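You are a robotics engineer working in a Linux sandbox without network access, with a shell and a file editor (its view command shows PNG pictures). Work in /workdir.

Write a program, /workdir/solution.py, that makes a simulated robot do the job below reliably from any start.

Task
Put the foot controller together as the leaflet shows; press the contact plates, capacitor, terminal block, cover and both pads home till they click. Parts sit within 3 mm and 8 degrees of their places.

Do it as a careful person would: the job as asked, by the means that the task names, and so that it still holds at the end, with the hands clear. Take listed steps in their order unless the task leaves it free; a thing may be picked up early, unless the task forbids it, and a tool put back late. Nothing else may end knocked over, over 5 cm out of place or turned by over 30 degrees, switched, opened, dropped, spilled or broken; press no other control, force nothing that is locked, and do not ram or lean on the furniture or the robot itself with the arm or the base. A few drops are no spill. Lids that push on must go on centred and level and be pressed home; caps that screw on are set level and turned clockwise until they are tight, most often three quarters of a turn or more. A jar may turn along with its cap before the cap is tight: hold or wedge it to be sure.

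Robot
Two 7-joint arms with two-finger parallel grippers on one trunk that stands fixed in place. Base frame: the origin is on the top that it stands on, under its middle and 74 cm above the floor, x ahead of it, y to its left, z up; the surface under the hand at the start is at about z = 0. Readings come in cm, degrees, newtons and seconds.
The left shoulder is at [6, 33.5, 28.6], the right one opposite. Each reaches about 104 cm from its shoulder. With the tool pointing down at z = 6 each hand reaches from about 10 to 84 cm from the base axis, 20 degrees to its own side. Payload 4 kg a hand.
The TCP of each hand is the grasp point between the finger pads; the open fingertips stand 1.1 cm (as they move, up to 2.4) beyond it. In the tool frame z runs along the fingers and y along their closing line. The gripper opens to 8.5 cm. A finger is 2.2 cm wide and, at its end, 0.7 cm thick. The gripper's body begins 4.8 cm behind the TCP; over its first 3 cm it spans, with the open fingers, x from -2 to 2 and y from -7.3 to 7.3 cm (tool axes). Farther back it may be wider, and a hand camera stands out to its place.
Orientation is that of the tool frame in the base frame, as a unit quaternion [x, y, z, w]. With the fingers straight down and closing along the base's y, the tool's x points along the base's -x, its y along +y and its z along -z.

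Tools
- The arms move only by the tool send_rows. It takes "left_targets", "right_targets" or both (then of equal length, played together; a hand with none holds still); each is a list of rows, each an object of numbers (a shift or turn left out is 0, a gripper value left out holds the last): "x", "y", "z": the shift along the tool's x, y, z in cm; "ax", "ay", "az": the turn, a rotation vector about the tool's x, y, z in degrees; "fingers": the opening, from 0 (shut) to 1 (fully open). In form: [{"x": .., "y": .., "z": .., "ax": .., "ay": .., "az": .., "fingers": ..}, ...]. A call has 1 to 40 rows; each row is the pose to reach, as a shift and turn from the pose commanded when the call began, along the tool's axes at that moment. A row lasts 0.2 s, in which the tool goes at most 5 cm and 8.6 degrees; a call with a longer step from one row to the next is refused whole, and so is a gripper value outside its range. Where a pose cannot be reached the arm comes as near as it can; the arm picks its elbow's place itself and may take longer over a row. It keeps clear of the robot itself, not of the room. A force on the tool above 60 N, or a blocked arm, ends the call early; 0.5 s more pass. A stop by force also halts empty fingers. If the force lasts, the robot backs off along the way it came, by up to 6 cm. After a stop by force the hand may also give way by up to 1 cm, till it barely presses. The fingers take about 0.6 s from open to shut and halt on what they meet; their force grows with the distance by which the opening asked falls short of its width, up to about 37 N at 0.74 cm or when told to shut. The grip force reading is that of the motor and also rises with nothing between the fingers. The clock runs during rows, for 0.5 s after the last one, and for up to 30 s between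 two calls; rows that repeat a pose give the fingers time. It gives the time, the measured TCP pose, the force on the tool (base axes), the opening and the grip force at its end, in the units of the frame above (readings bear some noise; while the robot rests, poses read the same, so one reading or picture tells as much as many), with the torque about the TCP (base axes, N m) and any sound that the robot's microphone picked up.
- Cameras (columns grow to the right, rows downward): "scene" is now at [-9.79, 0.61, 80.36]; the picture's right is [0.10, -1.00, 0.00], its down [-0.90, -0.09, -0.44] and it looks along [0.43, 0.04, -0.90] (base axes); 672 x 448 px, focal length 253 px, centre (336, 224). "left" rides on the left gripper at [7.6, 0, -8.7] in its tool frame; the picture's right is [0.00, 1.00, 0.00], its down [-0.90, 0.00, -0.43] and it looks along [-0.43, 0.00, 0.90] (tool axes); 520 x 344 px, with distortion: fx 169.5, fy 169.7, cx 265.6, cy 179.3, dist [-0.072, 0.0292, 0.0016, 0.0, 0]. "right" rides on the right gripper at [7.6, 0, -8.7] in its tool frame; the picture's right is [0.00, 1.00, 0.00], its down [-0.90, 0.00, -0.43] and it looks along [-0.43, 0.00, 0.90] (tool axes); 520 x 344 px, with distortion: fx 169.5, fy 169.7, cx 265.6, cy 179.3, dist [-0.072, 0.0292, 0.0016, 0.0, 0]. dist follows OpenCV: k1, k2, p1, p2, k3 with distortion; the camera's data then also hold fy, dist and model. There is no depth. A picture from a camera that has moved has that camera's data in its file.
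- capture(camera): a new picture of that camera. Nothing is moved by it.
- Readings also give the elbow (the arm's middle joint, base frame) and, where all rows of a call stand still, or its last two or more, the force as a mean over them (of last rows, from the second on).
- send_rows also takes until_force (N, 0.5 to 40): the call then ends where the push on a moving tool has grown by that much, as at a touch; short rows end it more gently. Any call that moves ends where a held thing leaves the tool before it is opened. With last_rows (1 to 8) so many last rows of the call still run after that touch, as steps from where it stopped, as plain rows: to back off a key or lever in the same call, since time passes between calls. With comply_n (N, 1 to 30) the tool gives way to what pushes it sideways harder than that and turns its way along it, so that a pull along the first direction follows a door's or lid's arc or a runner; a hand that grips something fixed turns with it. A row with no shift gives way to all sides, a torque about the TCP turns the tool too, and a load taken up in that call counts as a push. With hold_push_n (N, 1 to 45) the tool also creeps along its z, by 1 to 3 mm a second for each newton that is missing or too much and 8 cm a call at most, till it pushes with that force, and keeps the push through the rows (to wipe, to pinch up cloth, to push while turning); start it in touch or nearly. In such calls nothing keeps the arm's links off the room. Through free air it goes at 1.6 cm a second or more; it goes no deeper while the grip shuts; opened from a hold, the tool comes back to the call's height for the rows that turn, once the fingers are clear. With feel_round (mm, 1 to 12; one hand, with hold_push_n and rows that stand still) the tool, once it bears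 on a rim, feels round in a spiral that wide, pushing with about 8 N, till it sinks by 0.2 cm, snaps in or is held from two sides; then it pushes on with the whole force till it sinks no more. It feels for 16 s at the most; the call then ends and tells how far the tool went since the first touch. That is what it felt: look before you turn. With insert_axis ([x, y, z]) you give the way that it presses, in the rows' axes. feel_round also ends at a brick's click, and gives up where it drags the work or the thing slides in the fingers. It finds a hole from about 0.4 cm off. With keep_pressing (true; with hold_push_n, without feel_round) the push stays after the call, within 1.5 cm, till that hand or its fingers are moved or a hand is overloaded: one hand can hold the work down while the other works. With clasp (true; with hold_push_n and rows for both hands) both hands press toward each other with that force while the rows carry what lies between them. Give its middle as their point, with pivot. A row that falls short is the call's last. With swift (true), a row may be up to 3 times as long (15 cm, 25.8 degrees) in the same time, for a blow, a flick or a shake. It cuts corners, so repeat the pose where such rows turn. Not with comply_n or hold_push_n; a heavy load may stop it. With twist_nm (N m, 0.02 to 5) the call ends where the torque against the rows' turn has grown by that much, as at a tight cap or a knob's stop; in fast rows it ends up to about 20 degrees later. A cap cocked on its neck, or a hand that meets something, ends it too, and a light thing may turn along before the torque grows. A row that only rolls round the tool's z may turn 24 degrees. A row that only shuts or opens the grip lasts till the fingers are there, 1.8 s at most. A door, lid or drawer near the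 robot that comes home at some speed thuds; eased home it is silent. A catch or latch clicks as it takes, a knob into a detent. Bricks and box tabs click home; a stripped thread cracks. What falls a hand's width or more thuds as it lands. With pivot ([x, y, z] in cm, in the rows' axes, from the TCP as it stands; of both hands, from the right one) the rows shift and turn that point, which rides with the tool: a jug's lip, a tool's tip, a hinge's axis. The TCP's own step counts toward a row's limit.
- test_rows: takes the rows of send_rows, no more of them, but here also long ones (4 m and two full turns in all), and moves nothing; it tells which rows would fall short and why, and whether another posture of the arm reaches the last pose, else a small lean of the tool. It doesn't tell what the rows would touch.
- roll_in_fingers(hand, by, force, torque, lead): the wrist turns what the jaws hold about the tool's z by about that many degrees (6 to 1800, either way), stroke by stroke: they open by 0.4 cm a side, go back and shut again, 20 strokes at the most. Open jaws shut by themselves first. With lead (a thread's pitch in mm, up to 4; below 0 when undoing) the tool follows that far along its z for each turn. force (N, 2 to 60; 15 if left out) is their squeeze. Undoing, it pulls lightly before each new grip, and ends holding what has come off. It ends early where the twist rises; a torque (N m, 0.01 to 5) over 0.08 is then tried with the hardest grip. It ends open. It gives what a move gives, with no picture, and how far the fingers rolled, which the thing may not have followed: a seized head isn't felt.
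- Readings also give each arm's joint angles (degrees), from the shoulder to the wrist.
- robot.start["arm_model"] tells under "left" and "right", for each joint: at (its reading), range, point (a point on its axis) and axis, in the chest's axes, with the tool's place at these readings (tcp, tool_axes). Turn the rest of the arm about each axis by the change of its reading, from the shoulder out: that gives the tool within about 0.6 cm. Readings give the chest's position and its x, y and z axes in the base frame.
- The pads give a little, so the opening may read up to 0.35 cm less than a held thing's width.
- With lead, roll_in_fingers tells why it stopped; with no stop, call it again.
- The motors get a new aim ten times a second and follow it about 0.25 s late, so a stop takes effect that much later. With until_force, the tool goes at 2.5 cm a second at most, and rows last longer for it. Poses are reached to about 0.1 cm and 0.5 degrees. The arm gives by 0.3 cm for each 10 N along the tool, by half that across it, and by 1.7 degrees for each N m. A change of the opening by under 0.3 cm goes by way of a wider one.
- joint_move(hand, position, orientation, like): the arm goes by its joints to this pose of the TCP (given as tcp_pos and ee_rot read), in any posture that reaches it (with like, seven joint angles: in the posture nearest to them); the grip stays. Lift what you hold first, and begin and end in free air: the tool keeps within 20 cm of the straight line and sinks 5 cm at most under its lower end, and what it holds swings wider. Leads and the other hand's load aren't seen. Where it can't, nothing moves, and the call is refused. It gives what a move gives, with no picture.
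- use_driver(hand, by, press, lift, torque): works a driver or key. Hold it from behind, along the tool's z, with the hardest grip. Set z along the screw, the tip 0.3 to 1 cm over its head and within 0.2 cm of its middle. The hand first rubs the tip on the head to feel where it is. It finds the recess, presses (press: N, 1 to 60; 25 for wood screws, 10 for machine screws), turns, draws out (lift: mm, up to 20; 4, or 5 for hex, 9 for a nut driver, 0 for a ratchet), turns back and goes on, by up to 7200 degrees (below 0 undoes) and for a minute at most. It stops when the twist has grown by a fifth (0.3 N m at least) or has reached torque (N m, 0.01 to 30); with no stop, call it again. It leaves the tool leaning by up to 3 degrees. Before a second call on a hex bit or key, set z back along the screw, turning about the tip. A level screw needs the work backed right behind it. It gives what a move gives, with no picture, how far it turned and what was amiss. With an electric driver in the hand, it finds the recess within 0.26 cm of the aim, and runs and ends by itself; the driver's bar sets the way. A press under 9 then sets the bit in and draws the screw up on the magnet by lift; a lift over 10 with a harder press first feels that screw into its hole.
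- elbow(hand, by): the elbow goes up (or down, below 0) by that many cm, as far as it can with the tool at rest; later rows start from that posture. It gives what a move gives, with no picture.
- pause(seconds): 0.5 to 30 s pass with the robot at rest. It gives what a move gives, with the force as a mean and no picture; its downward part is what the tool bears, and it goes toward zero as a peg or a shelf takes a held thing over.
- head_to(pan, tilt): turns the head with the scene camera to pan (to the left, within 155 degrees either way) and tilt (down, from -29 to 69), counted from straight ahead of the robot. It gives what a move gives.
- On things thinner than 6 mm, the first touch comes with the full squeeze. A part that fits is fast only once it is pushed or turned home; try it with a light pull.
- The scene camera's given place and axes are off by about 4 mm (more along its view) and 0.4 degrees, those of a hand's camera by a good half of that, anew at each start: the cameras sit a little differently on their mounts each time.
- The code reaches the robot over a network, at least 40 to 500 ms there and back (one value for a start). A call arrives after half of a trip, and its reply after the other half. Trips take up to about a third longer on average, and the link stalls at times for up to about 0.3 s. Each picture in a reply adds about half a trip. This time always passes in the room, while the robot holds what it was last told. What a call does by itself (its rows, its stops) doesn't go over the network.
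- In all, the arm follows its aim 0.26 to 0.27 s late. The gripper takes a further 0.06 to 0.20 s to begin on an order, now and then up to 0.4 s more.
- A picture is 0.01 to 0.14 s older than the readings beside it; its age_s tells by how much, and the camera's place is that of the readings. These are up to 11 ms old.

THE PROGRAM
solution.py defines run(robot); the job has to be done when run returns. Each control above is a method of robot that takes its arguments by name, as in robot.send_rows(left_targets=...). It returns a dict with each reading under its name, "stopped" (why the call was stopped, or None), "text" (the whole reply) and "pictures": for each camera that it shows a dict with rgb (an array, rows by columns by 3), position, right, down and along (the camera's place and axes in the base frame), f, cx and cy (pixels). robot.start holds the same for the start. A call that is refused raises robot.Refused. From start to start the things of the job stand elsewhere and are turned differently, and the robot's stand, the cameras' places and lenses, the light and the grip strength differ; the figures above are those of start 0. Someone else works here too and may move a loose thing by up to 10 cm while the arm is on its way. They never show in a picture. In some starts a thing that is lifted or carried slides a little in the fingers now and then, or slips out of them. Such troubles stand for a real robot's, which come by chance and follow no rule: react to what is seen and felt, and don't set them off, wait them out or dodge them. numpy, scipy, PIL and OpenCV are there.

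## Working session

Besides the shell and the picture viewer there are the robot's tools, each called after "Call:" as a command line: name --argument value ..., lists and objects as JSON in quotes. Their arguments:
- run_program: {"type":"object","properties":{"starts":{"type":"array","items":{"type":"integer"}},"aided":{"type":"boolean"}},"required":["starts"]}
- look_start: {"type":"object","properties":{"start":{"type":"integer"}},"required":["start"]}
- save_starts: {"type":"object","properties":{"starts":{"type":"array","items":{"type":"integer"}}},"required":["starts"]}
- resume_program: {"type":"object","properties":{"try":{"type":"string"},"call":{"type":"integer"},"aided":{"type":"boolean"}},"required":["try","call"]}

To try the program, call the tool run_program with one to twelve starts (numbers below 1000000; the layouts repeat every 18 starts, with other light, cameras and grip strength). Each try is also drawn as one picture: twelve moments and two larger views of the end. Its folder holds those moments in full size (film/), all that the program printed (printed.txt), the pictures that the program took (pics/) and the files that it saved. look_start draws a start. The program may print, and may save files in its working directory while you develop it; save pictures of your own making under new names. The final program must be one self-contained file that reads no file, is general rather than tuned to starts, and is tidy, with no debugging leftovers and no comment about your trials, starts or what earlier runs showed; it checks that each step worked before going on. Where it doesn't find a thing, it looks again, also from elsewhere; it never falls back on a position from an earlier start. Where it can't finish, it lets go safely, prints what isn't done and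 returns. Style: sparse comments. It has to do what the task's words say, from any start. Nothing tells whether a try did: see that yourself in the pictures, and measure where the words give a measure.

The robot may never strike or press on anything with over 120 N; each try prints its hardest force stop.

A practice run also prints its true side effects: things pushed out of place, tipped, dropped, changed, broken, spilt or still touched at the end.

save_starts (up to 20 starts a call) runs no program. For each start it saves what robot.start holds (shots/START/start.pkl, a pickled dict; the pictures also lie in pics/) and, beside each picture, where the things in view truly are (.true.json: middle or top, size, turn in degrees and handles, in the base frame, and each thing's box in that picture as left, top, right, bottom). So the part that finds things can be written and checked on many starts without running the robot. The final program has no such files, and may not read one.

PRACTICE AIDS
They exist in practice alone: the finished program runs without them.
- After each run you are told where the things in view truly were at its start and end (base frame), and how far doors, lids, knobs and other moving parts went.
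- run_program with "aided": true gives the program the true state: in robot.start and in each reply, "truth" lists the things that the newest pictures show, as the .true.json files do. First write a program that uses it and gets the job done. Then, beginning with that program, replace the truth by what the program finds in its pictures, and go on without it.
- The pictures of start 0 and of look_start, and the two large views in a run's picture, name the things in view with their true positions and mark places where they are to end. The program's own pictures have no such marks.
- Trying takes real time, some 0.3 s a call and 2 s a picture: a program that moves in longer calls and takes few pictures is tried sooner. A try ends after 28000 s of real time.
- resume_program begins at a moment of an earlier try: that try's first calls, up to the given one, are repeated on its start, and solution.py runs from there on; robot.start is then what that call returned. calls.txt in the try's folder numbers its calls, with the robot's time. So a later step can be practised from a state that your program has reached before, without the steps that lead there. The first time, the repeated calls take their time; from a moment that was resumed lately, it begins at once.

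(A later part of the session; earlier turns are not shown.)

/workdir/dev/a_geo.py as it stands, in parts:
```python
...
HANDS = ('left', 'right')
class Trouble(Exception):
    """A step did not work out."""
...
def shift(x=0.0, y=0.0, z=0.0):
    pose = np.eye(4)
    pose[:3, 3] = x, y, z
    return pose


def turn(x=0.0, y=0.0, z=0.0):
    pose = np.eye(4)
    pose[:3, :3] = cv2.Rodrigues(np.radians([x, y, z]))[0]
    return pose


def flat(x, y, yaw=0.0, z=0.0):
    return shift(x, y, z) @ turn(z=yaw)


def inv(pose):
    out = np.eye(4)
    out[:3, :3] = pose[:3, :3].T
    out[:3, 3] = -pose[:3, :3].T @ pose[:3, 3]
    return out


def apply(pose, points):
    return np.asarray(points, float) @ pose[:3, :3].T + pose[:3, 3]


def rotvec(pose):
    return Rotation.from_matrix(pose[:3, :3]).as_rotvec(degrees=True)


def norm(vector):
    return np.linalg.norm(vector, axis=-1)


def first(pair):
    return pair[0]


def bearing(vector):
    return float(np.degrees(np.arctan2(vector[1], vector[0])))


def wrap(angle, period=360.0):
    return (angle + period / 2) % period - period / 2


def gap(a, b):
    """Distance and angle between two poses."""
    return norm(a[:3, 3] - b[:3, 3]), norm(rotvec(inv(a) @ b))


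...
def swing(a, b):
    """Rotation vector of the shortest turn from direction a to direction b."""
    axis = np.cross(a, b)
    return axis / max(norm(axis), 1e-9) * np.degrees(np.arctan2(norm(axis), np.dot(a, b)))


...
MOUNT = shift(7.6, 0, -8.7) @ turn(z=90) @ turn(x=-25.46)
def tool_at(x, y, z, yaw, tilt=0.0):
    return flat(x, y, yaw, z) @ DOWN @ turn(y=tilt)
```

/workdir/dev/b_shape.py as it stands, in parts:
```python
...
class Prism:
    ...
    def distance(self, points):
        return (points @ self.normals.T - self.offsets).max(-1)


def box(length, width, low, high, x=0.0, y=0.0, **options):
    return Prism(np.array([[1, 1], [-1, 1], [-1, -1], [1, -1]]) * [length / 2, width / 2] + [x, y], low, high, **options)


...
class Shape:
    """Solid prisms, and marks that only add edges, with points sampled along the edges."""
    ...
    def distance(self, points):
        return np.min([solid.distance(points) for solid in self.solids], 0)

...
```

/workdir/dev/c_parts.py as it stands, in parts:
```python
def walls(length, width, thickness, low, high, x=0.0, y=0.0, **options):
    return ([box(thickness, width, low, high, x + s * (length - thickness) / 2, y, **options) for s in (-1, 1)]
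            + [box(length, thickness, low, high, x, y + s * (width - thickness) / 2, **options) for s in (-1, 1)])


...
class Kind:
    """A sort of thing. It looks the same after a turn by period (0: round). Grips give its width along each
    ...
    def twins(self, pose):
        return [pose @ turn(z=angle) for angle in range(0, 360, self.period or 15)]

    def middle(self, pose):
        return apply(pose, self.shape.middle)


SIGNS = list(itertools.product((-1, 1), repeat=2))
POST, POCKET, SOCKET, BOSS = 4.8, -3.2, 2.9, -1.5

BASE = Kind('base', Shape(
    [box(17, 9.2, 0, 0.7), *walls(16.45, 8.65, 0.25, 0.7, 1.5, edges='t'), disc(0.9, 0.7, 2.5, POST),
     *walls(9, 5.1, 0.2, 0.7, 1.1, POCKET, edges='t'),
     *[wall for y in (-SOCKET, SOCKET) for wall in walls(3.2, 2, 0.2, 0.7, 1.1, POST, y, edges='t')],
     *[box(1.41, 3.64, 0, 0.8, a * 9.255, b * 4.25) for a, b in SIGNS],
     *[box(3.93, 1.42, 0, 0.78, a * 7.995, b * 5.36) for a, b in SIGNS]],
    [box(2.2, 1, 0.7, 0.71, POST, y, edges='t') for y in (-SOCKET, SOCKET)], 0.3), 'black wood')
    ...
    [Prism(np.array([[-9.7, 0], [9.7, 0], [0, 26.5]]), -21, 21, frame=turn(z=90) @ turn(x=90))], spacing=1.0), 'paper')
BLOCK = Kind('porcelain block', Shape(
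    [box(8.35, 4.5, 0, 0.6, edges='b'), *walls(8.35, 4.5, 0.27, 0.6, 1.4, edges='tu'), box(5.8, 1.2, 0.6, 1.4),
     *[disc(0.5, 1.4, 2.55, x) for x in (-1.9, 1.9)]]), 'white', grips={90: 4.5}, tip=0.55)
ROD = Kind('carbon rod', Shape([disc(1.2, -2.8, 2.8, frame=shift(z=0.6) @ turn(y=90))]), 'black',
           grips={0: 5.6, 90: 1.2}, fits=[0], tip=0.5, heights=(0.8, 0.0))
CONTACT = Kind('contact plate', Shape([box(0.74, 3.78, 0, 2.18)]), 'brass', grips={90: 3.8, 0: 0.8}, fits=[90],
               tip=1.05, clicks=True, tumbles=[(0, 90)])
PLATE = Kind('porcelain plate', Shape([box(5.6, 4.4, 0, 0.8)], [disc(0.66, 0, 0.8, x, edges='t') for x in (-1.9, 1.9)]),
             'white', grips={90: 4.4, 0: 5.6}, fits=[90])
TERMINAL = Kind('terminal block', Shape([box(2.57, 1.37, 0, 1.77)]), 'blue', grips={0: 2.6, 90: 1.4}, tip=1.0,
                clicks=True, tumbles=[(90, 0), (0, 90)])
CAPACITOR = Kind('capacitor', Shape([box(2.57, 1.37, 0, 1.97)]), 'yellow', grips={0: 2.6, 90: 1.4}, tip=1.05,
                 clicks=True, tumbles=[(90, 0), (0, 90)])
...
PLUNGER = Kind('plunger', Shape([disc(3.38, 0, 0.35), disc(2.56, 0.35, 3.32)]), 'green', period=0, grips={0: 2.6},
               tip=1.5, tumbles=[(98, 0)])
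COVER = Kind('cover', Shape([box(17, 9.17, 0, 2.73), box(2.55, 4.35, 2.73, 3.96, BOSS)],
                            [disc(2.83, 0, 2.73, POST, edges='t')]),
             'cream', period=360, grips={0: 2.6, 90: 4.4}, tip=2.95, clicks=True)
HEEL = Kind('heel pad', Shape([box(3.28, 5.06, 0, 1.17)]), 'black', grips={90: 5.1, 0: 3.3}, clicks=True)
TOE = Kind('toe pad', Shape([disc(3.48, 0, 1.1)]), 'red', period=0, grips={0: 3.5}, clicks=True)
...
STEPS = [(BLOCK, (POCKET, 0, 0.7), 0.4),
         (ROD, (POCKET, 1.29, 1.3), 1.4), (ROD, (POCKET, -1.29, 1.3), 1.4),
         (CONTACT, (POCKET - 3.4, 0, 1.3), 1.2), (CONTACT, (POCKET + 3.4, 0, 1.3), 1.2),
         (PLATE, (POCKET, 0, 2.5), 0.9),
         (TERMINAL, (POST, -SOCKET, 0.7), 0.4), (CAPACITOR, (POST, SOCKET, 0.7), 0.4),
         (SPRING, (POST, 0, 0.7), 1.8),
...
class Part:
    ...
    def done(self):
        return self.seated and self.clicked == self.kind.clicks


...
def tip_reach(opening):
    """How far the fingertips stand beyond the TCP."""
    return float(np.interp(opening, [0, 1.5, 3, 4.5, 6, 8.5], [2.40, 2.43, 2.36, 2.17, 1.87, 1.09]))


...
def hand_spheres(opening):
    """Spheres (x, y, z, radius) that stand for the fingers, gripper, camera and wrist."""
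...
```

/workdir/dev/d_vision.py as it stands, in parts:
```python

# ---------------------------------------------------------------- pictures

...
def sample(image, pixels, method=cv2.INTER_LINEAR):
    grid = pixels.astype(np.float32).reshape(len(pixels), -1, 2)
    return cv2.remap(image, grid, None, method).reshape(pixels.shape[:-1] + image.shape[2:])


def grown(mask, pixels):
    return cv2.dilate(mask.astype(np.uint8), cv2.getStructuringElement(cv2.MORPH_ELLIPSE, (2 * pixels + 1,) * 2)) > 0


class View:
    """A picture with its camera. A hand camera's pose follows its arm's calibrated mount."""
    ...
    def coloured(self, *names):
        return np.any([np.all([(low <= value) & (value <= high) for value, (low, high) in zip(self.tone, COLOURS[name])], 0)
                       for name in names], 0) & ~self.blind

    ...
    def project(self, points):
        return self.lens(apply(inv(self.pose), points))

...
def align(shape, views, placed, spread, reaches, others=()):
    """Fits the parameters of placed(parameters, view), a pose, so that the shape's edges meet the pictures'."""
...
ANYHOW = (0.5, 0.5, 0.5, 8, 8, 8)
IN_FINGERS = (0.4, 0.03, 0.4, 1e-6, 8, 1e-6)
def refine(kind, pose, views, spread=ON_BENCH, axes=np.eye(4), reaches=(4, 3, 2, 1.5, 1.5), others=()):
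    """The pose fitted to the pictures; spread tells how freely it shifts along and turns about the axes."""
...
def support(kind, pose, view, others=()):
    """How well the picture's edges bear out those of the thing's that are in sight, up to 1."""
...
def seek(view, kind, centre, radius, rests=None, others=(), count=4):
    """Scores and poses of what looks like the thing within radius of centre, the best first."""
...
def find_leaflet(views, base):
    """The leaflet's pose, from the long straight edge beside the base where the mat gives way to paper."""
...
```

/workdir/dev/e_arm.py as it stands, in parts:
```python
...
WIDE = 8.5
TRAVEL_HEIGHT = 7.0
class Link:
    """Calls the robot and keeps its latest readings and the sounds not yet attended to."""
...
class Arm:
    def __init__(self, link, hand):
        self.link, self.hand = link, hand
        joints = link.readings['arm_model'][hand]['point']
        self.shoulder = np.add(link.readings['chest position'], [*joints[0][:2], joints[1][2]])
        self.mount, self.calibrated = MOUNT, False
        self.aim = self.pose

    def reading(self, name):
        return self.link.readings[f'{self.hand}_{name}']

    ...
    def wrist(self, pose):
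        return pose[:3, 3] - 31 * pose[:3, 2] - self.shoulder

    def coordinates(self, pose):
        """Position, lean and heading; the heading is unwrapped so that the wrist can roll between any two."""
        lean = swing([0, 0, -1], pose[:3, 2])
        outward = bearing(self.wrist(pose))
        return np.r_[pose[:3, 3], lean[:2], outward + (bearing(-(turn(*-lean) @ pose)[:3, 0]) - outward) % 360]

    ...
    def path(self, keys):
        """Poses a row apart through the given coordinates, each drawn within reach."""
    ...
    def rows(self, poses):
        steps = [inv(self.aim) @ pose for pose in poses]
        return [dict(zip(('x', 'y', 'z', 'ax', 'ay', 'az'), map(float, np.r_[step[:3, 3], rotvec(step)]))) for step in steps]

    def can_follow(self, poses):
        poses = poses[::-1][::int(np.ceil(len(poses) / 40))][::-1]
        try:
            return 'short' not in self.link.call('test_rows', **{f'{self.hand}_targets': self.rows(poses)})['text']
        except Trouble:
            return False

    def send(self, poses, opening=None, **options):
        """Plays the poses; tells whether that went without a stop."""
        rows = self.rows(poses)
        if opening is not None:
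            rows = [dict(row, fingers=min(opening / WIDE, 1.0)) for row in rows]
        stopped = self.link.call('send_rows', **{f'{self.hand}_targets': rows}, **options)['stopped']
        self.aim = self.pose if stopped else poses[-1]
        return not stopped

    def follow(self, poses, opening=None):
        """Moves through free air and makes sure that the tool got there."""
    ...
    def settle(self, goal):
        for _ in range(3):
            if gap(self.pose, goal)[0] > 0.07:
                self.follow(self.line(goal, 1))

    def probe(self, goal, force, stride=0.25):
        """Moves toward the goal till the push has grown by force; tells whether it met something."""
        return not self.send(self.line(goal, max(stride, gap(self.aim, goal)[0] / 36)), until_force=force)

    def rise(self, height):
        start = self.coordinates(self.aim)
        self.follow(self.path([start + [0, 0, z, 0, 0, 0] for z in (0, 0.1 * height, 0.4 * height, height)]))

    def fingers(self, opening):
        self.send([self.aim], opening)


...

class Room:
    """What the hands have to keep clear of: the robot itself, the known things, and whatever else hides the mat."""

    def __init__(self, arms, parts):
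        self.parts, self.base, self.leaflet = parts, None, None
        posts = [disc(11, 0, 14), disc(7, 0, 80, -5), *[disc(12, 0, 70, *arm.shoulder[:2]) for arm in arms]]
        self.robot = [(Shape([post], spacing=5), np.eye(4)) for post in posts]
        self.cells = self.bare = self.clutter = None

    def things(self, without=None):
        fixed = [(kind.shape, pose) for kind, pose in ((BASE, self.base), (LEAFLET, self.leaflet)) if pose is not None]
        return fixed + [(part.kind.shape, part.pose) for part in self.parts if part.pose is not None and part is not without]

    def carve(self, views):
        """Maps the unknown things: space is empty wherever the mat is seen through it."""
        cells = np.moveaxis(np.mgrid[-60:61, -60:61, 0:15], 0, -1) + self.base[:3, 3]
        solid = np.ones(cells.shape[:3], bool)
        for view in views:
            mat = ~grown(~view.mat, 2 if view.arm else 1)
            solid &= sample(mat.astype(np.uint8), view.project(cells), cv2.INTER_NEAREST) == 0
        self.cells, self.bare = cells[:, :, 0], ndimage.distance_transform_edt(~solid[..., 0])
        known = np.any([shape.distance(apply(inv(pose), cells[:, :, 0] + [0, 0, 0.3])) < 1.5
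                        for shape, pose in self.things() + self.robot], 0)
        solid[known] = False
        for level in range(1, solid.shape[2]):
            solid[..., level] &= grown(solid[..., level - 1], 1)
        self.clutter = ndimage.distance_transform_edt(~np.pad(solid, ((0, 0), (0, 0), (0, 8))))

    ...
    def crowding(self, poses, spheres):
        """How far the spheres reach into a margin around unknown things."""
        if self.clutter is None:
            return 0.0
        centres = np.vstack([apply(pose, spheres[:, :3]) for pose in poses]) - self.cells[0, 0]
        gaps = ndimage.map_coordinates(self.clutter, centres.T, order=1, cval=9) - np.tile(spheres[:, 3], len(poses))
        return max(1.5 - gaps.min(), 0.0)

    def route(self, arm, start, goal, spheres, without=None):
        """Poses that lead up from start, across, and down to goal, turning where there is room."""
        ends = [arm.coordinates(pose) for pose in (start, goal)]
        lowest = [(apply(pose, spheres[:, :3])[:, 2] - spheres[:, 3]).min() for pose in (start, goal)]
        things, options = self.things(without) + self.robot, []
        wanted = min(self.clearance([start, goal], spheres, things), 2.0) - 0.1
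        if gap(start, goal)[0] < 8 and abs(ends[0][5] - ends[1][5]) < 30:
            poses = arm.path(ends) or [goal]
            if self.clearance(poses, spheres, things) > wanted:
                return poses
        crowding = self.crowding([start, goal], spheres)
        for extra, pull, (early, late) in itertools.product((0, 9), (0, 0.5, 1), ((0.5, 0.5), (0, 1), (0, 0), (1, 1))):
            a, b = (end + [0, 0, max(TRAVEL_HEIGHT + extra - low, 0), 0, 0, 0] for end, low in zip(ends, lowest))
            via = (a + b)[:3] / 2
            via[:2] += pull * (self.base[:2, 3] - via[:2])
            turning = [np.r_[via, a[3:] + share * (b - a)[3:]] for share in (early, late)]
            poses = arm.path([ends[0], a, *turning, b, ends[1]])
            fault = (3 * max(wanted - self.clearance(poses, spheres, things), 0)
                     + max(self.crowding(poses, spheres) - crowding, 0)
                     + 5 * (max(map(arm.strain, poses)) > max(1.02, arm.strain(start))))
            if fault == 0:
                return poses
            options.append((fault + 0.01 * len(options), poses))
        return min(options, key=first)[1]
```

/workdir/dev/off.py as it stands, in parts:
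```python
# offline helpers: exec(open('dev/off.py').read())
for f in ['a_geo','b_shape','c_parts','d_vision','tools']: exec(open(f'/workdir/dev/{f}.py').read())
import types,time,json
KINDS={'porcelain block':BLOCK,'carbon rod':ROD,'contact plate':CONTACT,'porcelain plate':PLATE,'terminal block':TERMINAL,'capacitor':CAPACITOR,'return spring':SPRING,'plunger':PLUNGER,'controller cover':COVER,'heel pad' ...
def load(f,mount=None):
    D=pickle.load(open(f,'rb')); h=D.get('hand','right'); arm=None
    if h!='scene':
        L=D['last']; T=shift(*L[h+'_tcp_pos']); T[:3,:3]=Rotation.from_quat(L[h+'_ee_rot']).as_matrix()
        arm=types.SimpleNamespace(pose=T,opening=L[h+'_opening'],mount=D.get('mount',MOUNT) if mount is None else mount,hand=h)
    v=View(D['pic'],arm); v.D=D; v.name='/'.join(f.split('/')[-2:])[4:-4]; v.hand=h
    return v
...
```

```bash
cd /workdir && python3 - <<'EOF'
s=open('/workdir/dev/c_parts.py').read()
s=s.replace("""BASE = Kind('base', Shape(
    [box(17, 9.2, 0, 0.7), *walls(""","""JIG = Shape([box(17, 9.2, 0, 0.7), *[box(1.41, 3.64, 0, 0.8, a * 9.255, b * 4.25) for a, b in SIGNS],
             *[box(3.93, 1.42, 0, 0.78, a * 7.995, b * 5.36) for a, b in SIGNS]], spacing=0.3)
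BASE = Kind('base', Shape(
    [*JIG.solids, *walls(""").replace("""POST, y, edges='t')],
     *[box(1.41, 3.64, 0, 0.8, a * 9.255, b * 4.25) for a, b in SIGNS],
     *[box(3.93, 1.42, 0, 0.78, a * 7.995, b * 5.36) for a, b in SIGNS]],""","""POST, y, edges='t')]],""")
open('/workdir/dev/c_parts.py','w').write(s)
s=open('/workdir/dev/e_arm.py').read()
s=s.replace("""        self.cells, self.bare = cells[:, :, 0], ndimage.distance_transform_edt(~solid[..., 0])
""","").replace("""        solid[known] = False
""","""        solid[known] = False
        self.cells, self.bare = cells[:, :, 0], ndimage.distance_transform_edt(~solid[..., 0])
""")
s=s.replace("""        lowest = [(apply(pose, spheres[:, :3])[:, 2] - spheres[:, 3]).min() for pose in (start, goal)]
""","""        level = max(pose[2, 3] + max(TRAVEL_HEIGHT - lowest(pose, spheres), 0) for pose in (start, goal))
""").replace("""            a, b = (end + [0, 0, max(TRAVEL_HEIGHT + extra - low, 0), 0, 0, 0] for end, low in zip(ends, lowest))
""","""            a, b = (np.r_[end[:2], level + extra, end[3:]] for end in ends)
""").replace("""class Room:""",'''def lowest(pose, spheres):
    return (apply(pose, spheres[:, :3])[:, 2] - spheres[:, 3]).min()


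class Room:''')
s+='''
    def free_spots(self, part, count=4):
        """Bare places on the mat, near the base, with room around them for the part and the fingers."""
        space = self.bare.copy()
        for shape, pose in self.things(part) + self.robot:
            space = np.minimum(space, shape.distance(apply(inv(pose), self.cells + [0, 0, 0.3])))
        merit = 5 * np.minimum(space - part.kind.shape.radius, 3.5) - norm(self.cells - self.base[:3, 3])
        merit[space < 0.6 * part.kind.shape.radius + 1] = -np.inf
        for _ in range(count):
            if np.isfinite(merit.max()):
                spot = self.cells[np.unravel_index(merit.argmax(), merit.shape)]
                merit[norm(self.cells - spot) < 8] = -np.inf
                yield spot
'''
open('/workdir/dev/e_arm.py','w').write(s)
EOF
cat > dev/f_plan.py <<'EOF'


# ---------------------------------------------------------------- planning

Grip = namedtuple('Grip', 'cost arm tool width fitting')
Plan = namedtuple('Plan', 'cost grip goal')
FINGER_ROOM = 1.2
HOVER = 3.5


def tool_on(kind, pose, axis, tilt, tip):
    """The tool's pose for a grip along the part's axis, with the fingertips' lower corner at height tip on it."""
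    closing = (pose @ turn(z=axis))[:3, 0]
    tool = tool_at(0, 0, 0, bearing(closing) - 90, tilt)
    tool = turn(*swing(tool[:3, 1], closing)) @ tool
    corners = np.outer([-1.1, 1.1], tool[:3, 0])
    point = apply(pose, kind.shape.middle + [BOSS * (kind is COVER), 0, 0])
    if pose[2, 2] > 0.7:
        point[:2] += 0.8 * tool[:2, 2]
        point += pose[:3, 2] * (tip - apply(inv(pose), point + corners)[:, 2].min())
    else:
        point[2] = apply(pose, kind.shape.corners)[:, 2].min() + tip - corners[:, 2].min()
        point += pose[:3, 2] * max(tip - apply(inv(pose), point + corners)[:, 2].min(), 0)
    tool[:3, 3] = point
    return tool


def loaded(kind, held, width):
    points = apply(held, kind.shape.points[::4])
    return np.vstack([hand_spheres(width), np.c_[points, np.zeros(len(points))]])


def pose_cost(room, arm, tool, spheres, part=None, least=0.1):
    """How awkward it is to come down to a pose; infinite if that can't be done."""
    poses = [shift(z=z) @ tool for z in (0, 1.5, HOVER)]
    strain = max(arm.strain(poses[0]), arm.strain(poses[-1]))
    if strain > 1:
        return np.inf
    clearance = min(room.clearance(poses, spheres, room.things(part)), room.clearance(poses, spheres, room.robot) / 3)
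    if clearance < least:
        return np.inf
    lean = norm(swing([0, 0, -1], tool[:3, 2]))
    return 2 * strain ** 4 + 0.5 * (lean / 10) ** 1.5 + 3 * max(0.8 - clearance, 0) + room.crowding(poses, spheres)


def grips(room, arms, part):
    kind, pose = part.kind, part.pose
    axes = [(axis + flip, axis) for axis in kind.grips for flip in range(0, 360, 180 if kind.period else 15)]
    for (direction, axis), tilt, fitting in itertools.product(axes, range(-56, 57, 8), (True, False)):
        width = kind.grips[axis]
        tip = kind.tip if fitting or kind in (COVER, PLUNGER, ROD) and pose[2, 2] > 0.7 else 0.15
        tool = tool_on(kind, pose, direction, tilt, tip) @ shift(z=-tip_reach(width))
        slant = norm(swing(-pose[:3, 2], tool[:3, 2]))
        if abs(tool[2, 1]) < 0.45 and slant < (25 if fitting else 60) and (axis in kind.fits or not fitting):
            spheres = hand_spheres(width + FINGER_ROOM)
            for arm, bias in arms:
                cost = pose_cost(room, arm, tool, spheres, part) + bias + 0.3 * list(kind.grips).index(axis)
                if np.isfinite(cost) and lowest(tool, spheres) > 0.05:
                    yield Grip(cost + 5 * (not fitting), arm, tool, width, fitting)


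def goals(room, arm, part, held, width, fitting):
    """Costs and poses at which the held part can be set down: on its seat or else on the mat."""
    if fitting:
        poses = part.kind.twins(room.base @ part.place)
    else:
        poses = [flat(*spot[:2], yaw) for spot in room.free_spots(part) for yaw in range(0, 360, 30)]
    spheres = hand_spheres(width + 0.8) if fitting else loaded(part.kind, held, width + FINGER_ROOM)
    rated = [(pose_cost(room, arm, shift(z=0.7) @ pose @ inv(held), spheres, part), pose) for pose in poses]
    return sorted((pair for pair in rated if np.isfinite(pair[0])), key=first)


def plans(room, arms, part):
    """Ways to take the part and set it down, the easiest first. Each arm comes with a cost for using it."""
    found = []
    for grip in sorted(grips(room, arms, part), key=first):
        if len(found) >= 16 and grip.cost > min(found, key=first).cost - 1:
            break
        found += [Plan(grip.cost + cost, grip, goal) for cost, goal in
                  goals(room, grip.arm, part, inv(grip.tool) @ part.pose, grip.width, grip.fitting)[:1]]
    return sorted(found, key=first)


def lookouts(room, arms, point, aim, heading):
    """Arms and poses from which the point is seen at aim in the tool's frame, the easiest first."""
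    found, spheres = [], hand_spheres(WIDE)
    for (arm, bias), yaw, tilt in itertools.product(arms, range(0, 360, 15), range(-45, 46, 15)):
        pose = tool_at(*point, yaw, tilt) @ shift(*np.negative(aim))
        if lowest(pose, spheres) > 3:
            wanted = arm.coordinates(arm.aim)[5] if heading is None else heading
            cost = pose_cost(room, arm, pose, spheres, least=0.6) + bias + abs(arm.coordinates(pose)[5] - wanted) / 40
            if np.isfinite(cost):
                found.append((cost, arm, pose))
    return sorted(found, key=first)
EOF
cat > dev/g_job.py <<'EOF'


# ---------------------------------------------------------------- the job

CLOSE_AIM, SURVEY_AIM = (6.5, 0, 6.0), (4.0, 0, 17.0)
NUDGES = [(0, 0), (0, 0), (0.13, 0), (-0.13, 0), (0, 0.13), (0, -0.13), (0.26, 0), (-0.26, 0),
          *[(0.13 * a, 0.13 * b) for a, b in SIGNS]]


class Job:
    def __init__(self, robot):
        self.link = Link(robot)
        self.arms = [Arm(self.link, hand) for hand in HANDS]
        self.parts = [Part(*step) for step in STEPS]
        self.room = Room(self.arms, self.parts)
        self.arm = None
        self.base_views = []

    # Moving and looking

    def choices(self):
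        """The arms, each with the cost of changing over to it."""
        return [(arm, 0.5 * (arm is not self.arm) + 1.0 * (not arm.calibrated)) for arm in self.arms]

    def use(self, arm):
        if arm is not self.arm:
            self.park(self.arms[1 - self.arms.index(arm)])
            self.arm = arm
        if not arm.calibrated:
            self.calibrate()

    def park(self, arm):
        """Lifts the arm away from the work, but no farther back than the leaflets' ridge."""
        room, spheres = self.room, hand_spheres(arm.opening)
        poses = [flat(*arm.shoulder[:2], angle) @ tool_at(30, 0, 33, 180) for angle in range(-60, 61, 10)]
        ridge = room.base if room.leaflet is None else room.leaflet
        side = np.sign(apply(inv(ridge), [0, 0, 0])[1])
        pose = max(poses, key=lambda p: gap(p, room.base)[0] + 10 * min(side * (inv(ridge) @ p)[1, 3] - 3, 0))
        arm.follow(room.route(arm, arm.aim, pose, spheres))

    def look(self, point, aim=CLOSE_AIM, heading=None, arms=None):
        for _, arm, pose in lookouts(self.room, arms or self.choices(), point, aim, heading)[:12]:
            self.use(arm)
            poses = self.room.route(arm, arm.aim, pose, hand_spheres(WIDE))
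            if arm.can_follow(poses):
                arm.follow(poses, WIDE)
                return arm.view()
        raise Trouble('no hand can look there')

    def head_view(self):
        return View(self.link.call('capture', camera='scene')['pictures']['scene'])

    def head_views(self):
        yield View(self.link.readings['pictures']['scene'])
        for arm in self.arms:
            start = arm.coordinates(arm.aim)
            drawn_in = flat(*arm.shoulder[:2], bearing(arm.wrist(arm.aim))) @ shift(30, 0, 33)
            arm.follow(arm.path([start, np.r_[start[:2], 33, start[3:]], np.r_[drawn_in[:3, 3], start[3:]]]))
        for pan in (0, 45, -45):
            self.link.call('head_to', pan=pan, tilt=55)
            yield self.head_view()

    def find_base(self):
        for view in self.head_views():
            for score, pose in seek(view, BASE, np.array([35, 0]), 75, count=6)[:1]:
                if score > 0.55:
                    self.room.base, self.room.leaflet = pose, find_leaflet([view], pose)
                    return self.use(min(self.arms, key=lambda arm: abs(norm(pose[:2, 3] - arm.shoulder[:2]) - 48)))
        raise Trouble('the base is nowhere to be seen')

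    def calibrate(self):
        """Looks at the base from four sides to tell its pose and how the hand's camera sits on its mount."""
        arm, room = self.arm, self.room
        arm.calibrated = True
        outward, only = bearing(room.base[:3, 3] - arm.shoulder), [(arm, 0)]
        views = [self.look(room.base[:3, 3], SURVEY_AIM, outward + 45, only)]
        if not self.base_views:
            room.base = orient_base(views[0], room.base)
        for roll, x in ((45, -3), (135, 3), (225, -3), (315, 3)):
            views.append(self.look(apply(room.base, [x, 0, 1]), (4, 0, 7), outward + roll, only))
        self.fit_mounts(views)

    def fit_mounts(self, views):
        self.base_views += views
        base, arms = self.room.base, self.arms
        seated = [(part.kind.shape, part.pose) for part in self.parts if part.seated]

        def mount(values, arm):
            own = values[3 + 6 * arms.index(arm):]
            return arm.mount @ shift(*own[:3]) @ turn(*own[3:6])

        def placed(values, view):
            return view.pose @ inv(view.holder @ mount(values, view.arm)) @ base @ flat(*values[:3])

        for shape, reaches in ((JIG, (9, 6, 4, 3)), (BASE.shape, (2.5, 2, 1.5, 1.5))):
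            fitted = align(shape, self.base_views, placed, [0.5, 0.5, 2] + [0.2, 0.2, 0.2, 0.3, 0.3, 0.3] * 2, reaches, seated)
            base = self.room.base = base @ flat(*fitted[:3])
            for arm in arms:
                arm.mount = mount(fitted, arm)

    def survey(self, columns=(-22, 0, 22), rows=(-11, 11)):
        """Pictures of the bench around the base."""
        views = []
        for i, x in enumerate(columns):
            for y in rows[::(-1) ** i]:
                try:
                    views.append(self.look(apply(self.room.base, [x, y, 0]), SURVEY_AIM,
                                           arms=[(arm, 5 * bias) for arm, bias in self.choices()]))
                except Trouble as trouble:
                    print(f'Survey: {trouble}.')
        return views

    def take_stock(self, views, tumbled=False):
        """Gives each loose part the best place that the pictures offer, the large parts first."""
        loose = sorted((part for part in self.parts if not part.seated), key=lambda part: -part.kind.shape.radius)
        for part in loose:
            part.pose = None
        for part in loose:
            kind = part.kind
            found = [pair for view in views for pair in seek(
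                view, kind, apply(view.holder, SURVEY_AIM), 22, kind.stands + kind.tumbles * tumbled, self.room.things(), 3)]
            score, pose = max(found, key=first, default=(0, None))
            part.pose = pose if score > 0.5 else None

    def prepare(self):
        self.find_base()
        views = self.survey()
        self.fit_mounts(views)
        leaflet = find_leaflet(views, self.room.base)
        self.room.leaflet = self.room.leaflet if leaflet is None else leaflet
        self.take_stock(views)
        self.room.carve(self.base_views + [self.head_view()])

    # Finding a part

    def close_look(self, part):
        """Looks for the part where it was last seen, and follows it if it has been moved."""
        kind = part.kind
        for _ in range(3):
            point, arms, heading = kind.middle(part.pose), self.choices(), None
            for plan in plans(self.room, arms, part)[:1]:
                arms = [(arm, 10 * (arm is not plan.grip.arm)) for arm in self.arms]
                heading = plan.grip.arm.coordinates(plan.grip.tool)[5]
            view = self.look(point, heading=heading, arms=arms)
            found = seek(view, kind, point, 13, kind.stands + kind.tumbles, self.room.things(part))
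            if not found or found[0][0] < 0.5:
                return None
            score, part.pose = found[0]
            if norm(kind.middle(part.pose) - point) < 2:
                return view if score > 0.62 else None
        return None

    def locate(self, part):
        view = None if part.pose is None else self.close_look(part)
        for sweep in ((), ((-33, -11, 11, 33), (-16, 0, 16))):
            if view is None:
                self.take_stock(self.survey(*sweep), tumbled=True)
                view = None if part.pose is None else self.close_look(part)
        if view is None:
            raise Trouble('it is nowhere to be seen')
        return view

    # Handling a part

    def choose(self, part):
        """The easiest plan that the arm can follow from end to end."""
        room = self.room
        for plan in plans(room, self.choices(), part):
            arm, tool, width = plan.grip.arm, plan.grip.tool, plan.grip.width
            self.use(arm)
            held, above = inv(tool) @ part.pose, shift(z=HOVER)
            final = plan.goal @ inv(held)
            if arm.can_follow(room.route(arm, arm.aim, above @ tool, hand_spheres(WIDE)) + [tool] * 3
                              + room.route(arm, above @ tool, above @ final, loaded(part.kind, held, width), part)
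                              + [final]):
                return plan
        raise Trouble('no hand can take it')

    def pick(self, part, grip, view):
        """Takes the part; gives its pose in the tool's frame."""
        arm, kind, hover = grip.arm, part.kind, shift(z=HOVER) @ grip.tool
        arm.follow(self.room.route(arm, arm.aim, hover, hand_spheres(WIDE)), grip.width + FINGER_ROOM)
        latest, others = arm.view(), self.room.things(part)
        pose = refine(kind, part.pose, [view, latest], others=others)
        if min(support(kind, pose, each, others) for each in (view, latest)) < 0.25:
            raise Trouble('it is not where it was')
        tool, part.pose = pose @ inv(part.pose) @ grip.tool if kind.period else grip.tool, pose
        if arm.probe(tool, 6, 0.5) and gap(arm.pose, tool)[0] > 0.35:
            raise Trouble('the fingers met something')
        arm.fingers(0)
        if abs(arm.opening - grip.width) > 0.35:
            raise Trouble('the fingers missed it')
        return squared(kind, inv(arm.pose) @ pose)

    def check_hold(self, part, held, width):
        """Where the part now is in the fingers."""
        arm = self.arm
        view = arm.view()
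        part.pose = arm.pose @ held
        if arm.opening < width - 0.5:
            raise Trouble('it slipped out')
        pose = refine(part.kind, part.pose, [view], IN_FINGERS, arm.pose, (8, 6, 4, 3, 2, 1.5))
        return inv(arm.pose) @ pose if gap(pose, part.pose)[0] > 0.25 else held

    def carry(self, part, held, width, goal, height):
        arm, hover = self.arm, shift(z=height) @ goal @ inv(held)
        arm.follow(self.room.route(arm, arm.aim, hover, loaded(part.kind, held, width), part))
        return self.check_hold(part, held, width)

    def insert(self, part, held, seat):
        """Lowers the part onto its seat, trying a little to each side where it catches."""
        arm, kind = self.arm, part.kind
        tool = seat @ inv(held)
        sideways = turn(z=arm.coordinates(tool)[5])
        self.link.sounds.clear()
        for nudge in NUDGES:
            target = shift(*apply(sideways, [*nudge, 0])) @ tool
            arm.settle(shift(z=max(part.entry, min(arm.pose[2, 3] - tool[2, 3], part.entry + 0.3)) + 0.3) @ target)
            arm.probe(shift(z=-1.0) @ target, 10 if kind.clicks else 3)
            part.pose = arm.pose @ held
            part.clicked = 'snap' in self.link.sounds
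            if part.clicked or part.pose[2, 3] - seat[2, 3] < part.entry / 2 and not kind.clicks:
                return
        raise Trouble('it does not go in')

    def release(self):
        self.arm.fingers(self.arm.opening + 0.8)
        self.arm.rise(HOVER + 1)

    def inspect(self, part, seat):
        """Tells from two sides whether the part sits in its place."""
        kind, others = part.kind, self.room.things(part)
        part.pose = seat
        views = [self.look(kind.middle(seat), aim, arms=[(self.arm, 0)]) for aim in ((1, 0, 6), (10, 0, 6))]
        pose = refine(kind, seat, views, ANYHOW, others=others)
        return pose, views

    def fit(self, part):
        view = self.locate(part)
        _, grip, goal = self.choose(part)
        held = self.pick(part, grip, view)
        self.arm.rise(HOVER)
        held = self.check_hold(part, held, grip.width)
        held = self.carry(part, held, grip.width, goal, part.entry + 1.5)
        if grip.fitting:
            self.insert(part, held, goal)
            self.release()
            self.inspect(part, goal)
            part.seated = True
        else:
            self.arm.probe(shift(z=-1) @ goal @ inv(held), 3)
            part.pose = goal
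            self.release()

    def assemble(self):
        self.prepare()
        for part in self.parts:
            for _ in range(3):
                if not part.done:
                    self.fit(part)
        self.park(self.arm)


def run(robot):
    Job(robot).assemble()
EOF
cat >> dev/d_vision.py <<'EOF'


def orient_base(view, rough):
    """The base's pose in a hand camera's picture, its ends told apart by the yellow and blue sockets."""
    for score, pose in seek(view, BASE, rough[:3, 3], 6, count=1):
        for end in BASE.twins(pose):
            marks = [sample(grown(view.coloured(colour), 3).astype(np.uint8), view.project(apply(end, [[POST, y, 0.7]])))
                     for colour, y in (('yellow', SOCKET), ('blue', -SOCKET))]
            if score > 0.5 and np.any(marks):
                return refine(BASE, end, [view])
    raise Trouble('the base is not where it seemed to be')
EOF
cat >> dev/f_plan.py <<'EOF'


def squared(kind, held):
    """The part's pose in the tool's frame once the fingers have centred it and turned its faces to theirs."""
    closing = held[1, :3] * [1, 1, 0]
    if kind.period:
        closing = closing * (np.abs(closing) == np.abs(closing).max())
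    pinch = apply(held, kind.shape.middle + [BOSS * (kind is COVER), 0, 0])
    squaring = turn(*swing(held[:3, :3] @ closing / norm(closing), [0, 1, 0]))
    return shift(pinch[0], 0, pinch[2]) @ squaring @ shift(*-pinch) @ held
EOF
cat > dev/z_debug.py <<'EOF'


# ================= dev only
import pickle, time, traceback, functools, sys
np.set_printoptions(precision=2, suppress=True, linewidth=200)
TRUE={'porcelain block':'porcelain block','carbon rod':'carbon rod','contact plate':'contact plate','porcelain plate':'porcelain plate','terminal block':'terminal block','capacitor':'capacitor','spring':'return spring','plunger':'plunger','cover':'controller cover','heel pad':'heel pad','toe pad':'toe pad'}
class G: n=0; job=None; truth=None; part=None; calls=0; stack=[]; log=None; notes=[]
_print=print
def log(*a):
    _print(f'[{G.calls} {G.job.link.readings["clock"] if G.job else 0:.0f}s]',*a,file=G.log); G.log.flush()
def print(*a): log('PRINT',*a); G.notes.append(' '.join(map(str,a)))
def inb(p): return apply(inv(G.job.room.base),p)
def vs(part,pose):
    if pose is None: return 'none'
    m=part.kind.middle(pose); s=f'b{inb(m)} lean {norm(swing([0,0,1],pose[:3,2])):.0f}'
    ts=[t for t in G.truth or [] if t['name']==TRUE[part.kind.name]]
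    if ts:
        t=min(ts,key=lambda t:norm(m-t['centre']))
        s+=f' ERR {m-t["centre"]} yaw {wrap(bearing(pose[:3,0])-t["yaw"],part.kind.period) if part.kind.period else 0:.1f} ttilt {t["tilt"]}'
    return s
_call=Link.call
def call(self,control,**a):
    r=_call(self,control,**a); G.calls+=1
    if r.get('heard'): log('  HEARD',r['heard'],G.stack[-1:])
    if control=='send_rows':
        ex=[k for k in r if k not in self.robot.start and not any(w in k for w in('mean force','joints allow','heard','stopped in row'))]
        if ex: log('  EXTRA',{k:r[k] for k in ex})
        if r['stopped'] and 'as much as was asked' not in r['stopped']: log('  STOP',r['stopped'],G.stack[-1:])
    if control=='test_rows' and 'short' in r['text']: log('  TEST',r['text'][:300].replace('\n',' '))
    if control=='capture':
        G.n+=1; G.truth=r.get('truth'); h=a['camera']; arm=[x for x in G.job.arms if x.hand==h]
        name=f'v{G.n:03d}_{G.part.kind.name.replace(" ","-") if G.part else "x"}_{"-".join(G.stack[-2:])}'
        pickle.dump(dict(hand=h,pic=r['pictures'][h],truth=G.truth,last={k:v for k,v in self.readings.items() if k not in('pictures','truth','text','arm_model')},mount=arm[0].mount if arm else None,
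            base=G.job.room.base,leaflet=G.job.room.leaflet,poses=[p.pose for p in G.job.parts],index=G.job.parts.index(G.part) if G.part else None,held=getattr(G.part,'held',None)),open(name+'.pkl','wb'))
    return r
Link.call=call
def trace(cls,name,after=None):
    if not hasattr(cls,name): return
    f=getattr(cls,name)
    def g(self,*a,**k):
        if a and isinstance(a[0],Part): G.part=a[0]
        G.stack.append(name)
        try: r=f(self,*a,**k)
        finally: G.stack.pop()
        if after: log(name,after(self,r,*a))
        return r
    setattr(cls,name,g)
exec(HOOKS)
_init=Job.__init__
def init(self,robot): _init(self,robot); G.job=self
Job.__init__=init
_run=run
def run(robot):
    G.log=open('log.txt','w'); t=time.process_time()
    try: _run(robot)
    except Exception: log(traceback.format_exc()); G.notes.append('CRASH '+traceback.format_exc()[-300:])
    _print('done',sum(p.done for p in G.job.parts),'cpu',round(time.process_time()-t),'|',' | '.join(G.notes)[-700:])
EOF
cat > dev/hooks.py <<'EOF'
trace(Job,'calibrate'); trace(Job,'survey')
trace(Job,'fit_mounts',lambda s,r,*a:f'{s.room.base[:3,3]} {bearing(s.room.base[:3,0]):.2f} '+' '.join(f'{x.mount[:3,3]} {rotvec(inv(MOUNT)@x.mount)}' for x in s.arms))
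trace(Job,'take_stock',lambda s,r,*a:[p.kind.name for p in s.parts if p.pose is None])
trace(Job,'close_look',lambda s,r,p:f'{p.kind.name} {r is not None} v{G.n} '+vs(p,p.pose))
trace(Job,'choose',lambda s,r,p:f'{r.grip.arm.hand} cost {r.cost:.1f} w {r.grip.width} fit {r.grip.fitting} lean {norm(swing([0,0,-1],r.grip.tool[:3,2])):.0f}')
trace(Job,'pick',lambda s,r,p,*a:vs(p,p.pose)+f' open {s.arm.opening} F {s.arm.reading("grip_force")}')
trace(Job,'check_hold',lambda s,r,p,held,*a:f'v{G.n} '+vs(p,s.arm.pose@held)+('' if r is held else ' NEW '+vs(p,s.arm.pose@r)))
trace(Arm,'probe',lambda s,r,goal,*a:f'{r} {G.job.room.base[:3,:3].T@(s.pose-goal)[:3,3]}')
trace(Job,'inspect',lambda s,r,p,seat:f'v{G.n} off {(inv(seat)@r[0])[:3,3]} {rotvec(inv(seat)@r[0])} sup {[round(support(p.kind,r[0],v,s.room.things(p)),2) for v in r[1]]} '+vs(p,r[0]))
EOF
cat > build.sh <<'EOF'
#!/bin/bash
cd /workdir
cat dev/a_geo.py dev/b_shape.py dev/c_parts.py dev/d_vision.py dev/e_arm.py dev/f_plan.py dev/g_job.py > solution.py
if [ "$1" != final ]; then
  (echo; echo "HOOKS = r'''"; cat dev/hooks.py $2; echo "'''"; cat dev/z_debug.py) >> solution.py
fi
python3 -c "import solution" && wc -l solution.py
EOF
chmod +x build.sh; ./build.sh
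```

```text
1192 solution.py
```

Call:
run_program --starts '[0]' --aided true

```text
start 0: the program ran to its end; ended at 8 s after 14 calls; force stops 0; side effects: none; picture: runs/010_start0/film.png
truly, at the start (base frame, cm): porcelain block middle [16.2, 16.2, 1.3], turned -111.0 degrees; carbon rod middle [31.4, 35.5, 1.4], turned -90.0 degrees; carbon rod middle [36.4, 35.5, 1.4], turned -90.0 degrees; porcelain plate middle [42.1, 28.7, 0.4], turned 19.0 degrees; return spring middle [42.6, 5.4, 1.1], turned -77.0 degrees; plunger middle [40.9, 0.4, 1.7], turned -98.0 degrees; contact plate middle [34.4, 4.3, 1.1], turned 62.0 degrees; contact plate middle [34.3, 24.1, 1.1], turned -110.0 degrees; capacitor middle [45.8, 11.3, 1.0], turned 121.0 degrees; terminal block middle [25.5, 25.2, 0.9], turned -52.0 degrees; controller cover middle [19.5, -9.8, 2.0], turned 101.0 degrees; toe pad middle [44.0, -9.1, 0.6], turned -74.0 degrees; heel pad middle [31.8, -12.3, 0.6], turned 14.0 degrees; folded blue t-shirt middle [23.6, 53.5, 3.1], turned -89.0 degrees; controller leaflet middle [59.9, 10.8, 13.3], turned -89.0 degrees; folded blue t-shirt middle [23.9, 53.9, 1.0], turned -91.0 degrees
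truly, at the end (base frame, cm): porcelain block middle [16.2, 16.2, 1.3], turned -111.0 degrees; carbon rod middle [31.4, 35.5, 1.4], turned -90.0 degrees; carbon rod middle [36.4, 35.5, 1.4], turned -90.0 degrees; porcelain plate middle [42.1, 28.7, 0.4], turned 19.0 degrees; return spring middle [42.6, 5.4, 1.1], turned -77.0 degrees; plunger middle [40.9, 0.4, 1.7], turned -98.0 degrees; contact plate middle [34.4, 4.3, 1.1], turned 62.0 degrees; contact plate middle [34.3, 24.1, 1.1], turned -110.0 degrees; capacitor middle [45.8, 11.3, 1.0], turned 121.0 degrees; terminal block middle [25.5, 25.2, 0.9], turned -52.0 degrees; controller cover middle [19.5, -9.8, 2.0], turned 101.0 degrees; toe pad middle [44.0, -9.1, 0.6], turned -74.0 degrees; heel pad middle [31.8, -12.3, 0.6], turned 14.0 degrees; folded blue t-shirt middle [23.6, 53.5, 3.1], turned -89.0 degrees; folded blue t-shirt middle [23.9, 53.9, 1.0], turned -91.0 degrees; controller leaflet middle [59.9, 10.8, 13.3], turned -89.0 degrees
done 0 cpu 2 | CRASH ", line 934, in calibrate
    views = [self.look(room.base[:3, 3], SURVEY_AIM, outward + 45, only)]
             ~~~~~~~~~^^^^^^^^^^^^^^^^^^^^^^^^^^^^^^^^^^^^^^^^^^^^^^^^^^
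  File "solution.py", line 906, in look
    raise Trouble('no hand can look there')
<run_path>.Trouble: no hand can look there
```

```bash
cd /workdir && head -4 runs/010_start0/log.txt | cut -c1-400
```

```text
[3 7s]   TEST right hand would fall short: row 23, 24, 25, 26, 27, 28, 29, 30, 31, 32, 33, 34, 35, 36 (row 23: joint 6, 7 at its end (1 is at the shoulder); short by 0.1 cm and 73.0 degrees; another posture of the arm reaches the last pose)
[4 7s]   TEST right hand would fall short: row 24, 25, 26, 27, 28, 29, 30, 31, 32, 33, 34, 35 (row 24: joint 6, 7 at its end (1 is at the shoulder); short by 0.2 cm and 71.0 degrees; another posture of the arm reaches the last pose)
[5 7s]   TEST right hand would fall short: row 23, 24, 25, 26, 27, 28, 29, 30, 31 (row 23: joint 6, 7 at its end (1 is at the shoulder); short by 0.2 cm and 72.0 degrees; another posture of the arm reaches the last pose)
[6 7s]   TEST right hand would fall short: row 24, 25, 26, 27, 28, 29, 30, 31, 32, 33 (row 24: joint 6, 7 at its end (1 is at the shoulder); short by 0.2 cm and 68.0 degrees; another posture of the arm reaches the last pose)
```

```bash
cd /workdir && python3 - <<'EOF'
s=open('/workdir/dev/e_arm.py').read()
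i=s.index("        steps = [inv(self.aim) @ pose for pose in poses]"); j=s.index("    def can_follow")
s=s[:i]+'''        rows, turned = [], np.zeros(3)
        for pose in poses:
            step = inv(self.aim) @ pose
            short = rotvec(step)
            ways = short * (1 + np.array([[0], [-360], [360]]) / max(norm(short), 1e-6))
            turned = ways[norm(ways - turned).argmin()]
            rows.append(dict(zip(('x', 'y', 'z', 'ax', 'ay', 'az'), map(float, np.r_[step[:3, 3], turned]))))
        return rows

'''+s[j:]
open('/workdir/dev/e_arm.py','w').write(s)
EOF
./build.sh
```

```text
1198 solution.py
```

Call:
run_program --starts '[0]' --aided true

```text
start 0: the program ran to its end; ended at 349 s after 268 calls; force stops 0; side effects: fc contact0 is still touched; picture: runs/011_start0/film.png
truly, at the start (base frame, cm): porcelain block middle [16.2, 16.2, 1.3], turned -111.0 degrees; carbon rod middle [31.4, 35.5, 1.4], turned -90.0 degrees; carbon rod middle [36.4, 35.5, 1.4], turned -90.0 degrees; porcelain plate middle [42.1, 28.7, 0.4], turned 19.0 degrees; return spring middle [42.6, 5.4, 1.1], turned -77.0 degrees; plunger middle [40.9, 0.4, 1.7], turned -98.0 degrees; contact plate middle [34.4, 4.3, 1.1], turned 62.0 degrees; contact plate middle [34.3, 24.1, 1.1], turned -110.0 degrees; capacitor middle [45.8, 11.3, 1.0], turned 121.0 degrees; terminal block middle [25.5, 25.2, 0.9], turned -52.0 degrees; controller cover middle [19.5, -9.8, 2.0], turned 101.0 degrees; toe pad middle [44.0, -9.1, 0.6], turned -74.0 degrees; heel pad middle [31.8, -12.3, 0.6], turned 14.0 degrees; folded blue t-shirt middle [23.6, 53.5, 3.1], turned -89.0 degrees; controller leaflet middle [59.9, 10.8, 13.3], turned -89.0 degrees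; folded blue t-shirt middle [23.9, 53.9, 1.0], turned -91.0 degrees
truly, at the end (base frame, cm): porcelain block middle [26.5, 15.3, 2.0], turned -90.0 degrees; carbon rod middle [25.2, 15.2, 1.9], turned -90.0 degrees; carbon rod middle [27.8, 15.4, 1.9], turned 90.0 degrees; porcelain plate middle [42.1, 28.7, 0.4], turned 19.0 degrees; return spring middle [42.6, 5.4, 1.1], turned -77.0 degrees; plunger middle [40.9, 0.4, 1.7], turned -98.0 degrees; contact plate middle [26.5, 11.4, 3.2], turned 89.0 degrees; contact plate middle [26.5, 18.7, 2.4], turned -90.0 degrees; capacitor middle [45.8, 11.3, 1.0], turned 121.0 degrees; terminal block middle [25.5, 25.2, 0.9], turned -52.0 degrees; controller cover middle [19.5, -9.8, 2.0], turned 101.0 degrees; toe pad middle [44.0, -9.1, 0.6], turned -74.0 degrees; heel pad middle [31.8, -12.3, 0.6], turned 14.0 degrees; controller base middle [26.4, 12.0, 1.3], turned -90.0 degrees; folded blue t-shirt middle [23.6, 53.5, 3.1], turned -89.0 degrees; folded blue t-shirt middle [23.9, 53.9, 1.0], turned -91.0 degrees
done 4 cpu 30 | CRASH ution.py", line 1124, in assemble
    self.fit(part)
    ~~~~~~~~^^^^^^
  File "solution.py", line 1110, in fit
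    self.insert(part, held, goal)
    ~~~~~~~~~~~^^^^^^^^^^^^^^^^^^
  File "solution.py", line 1088, in insert
    raise Trouble('it does not go in')
<run_path>.Trouble: it does not go in
```

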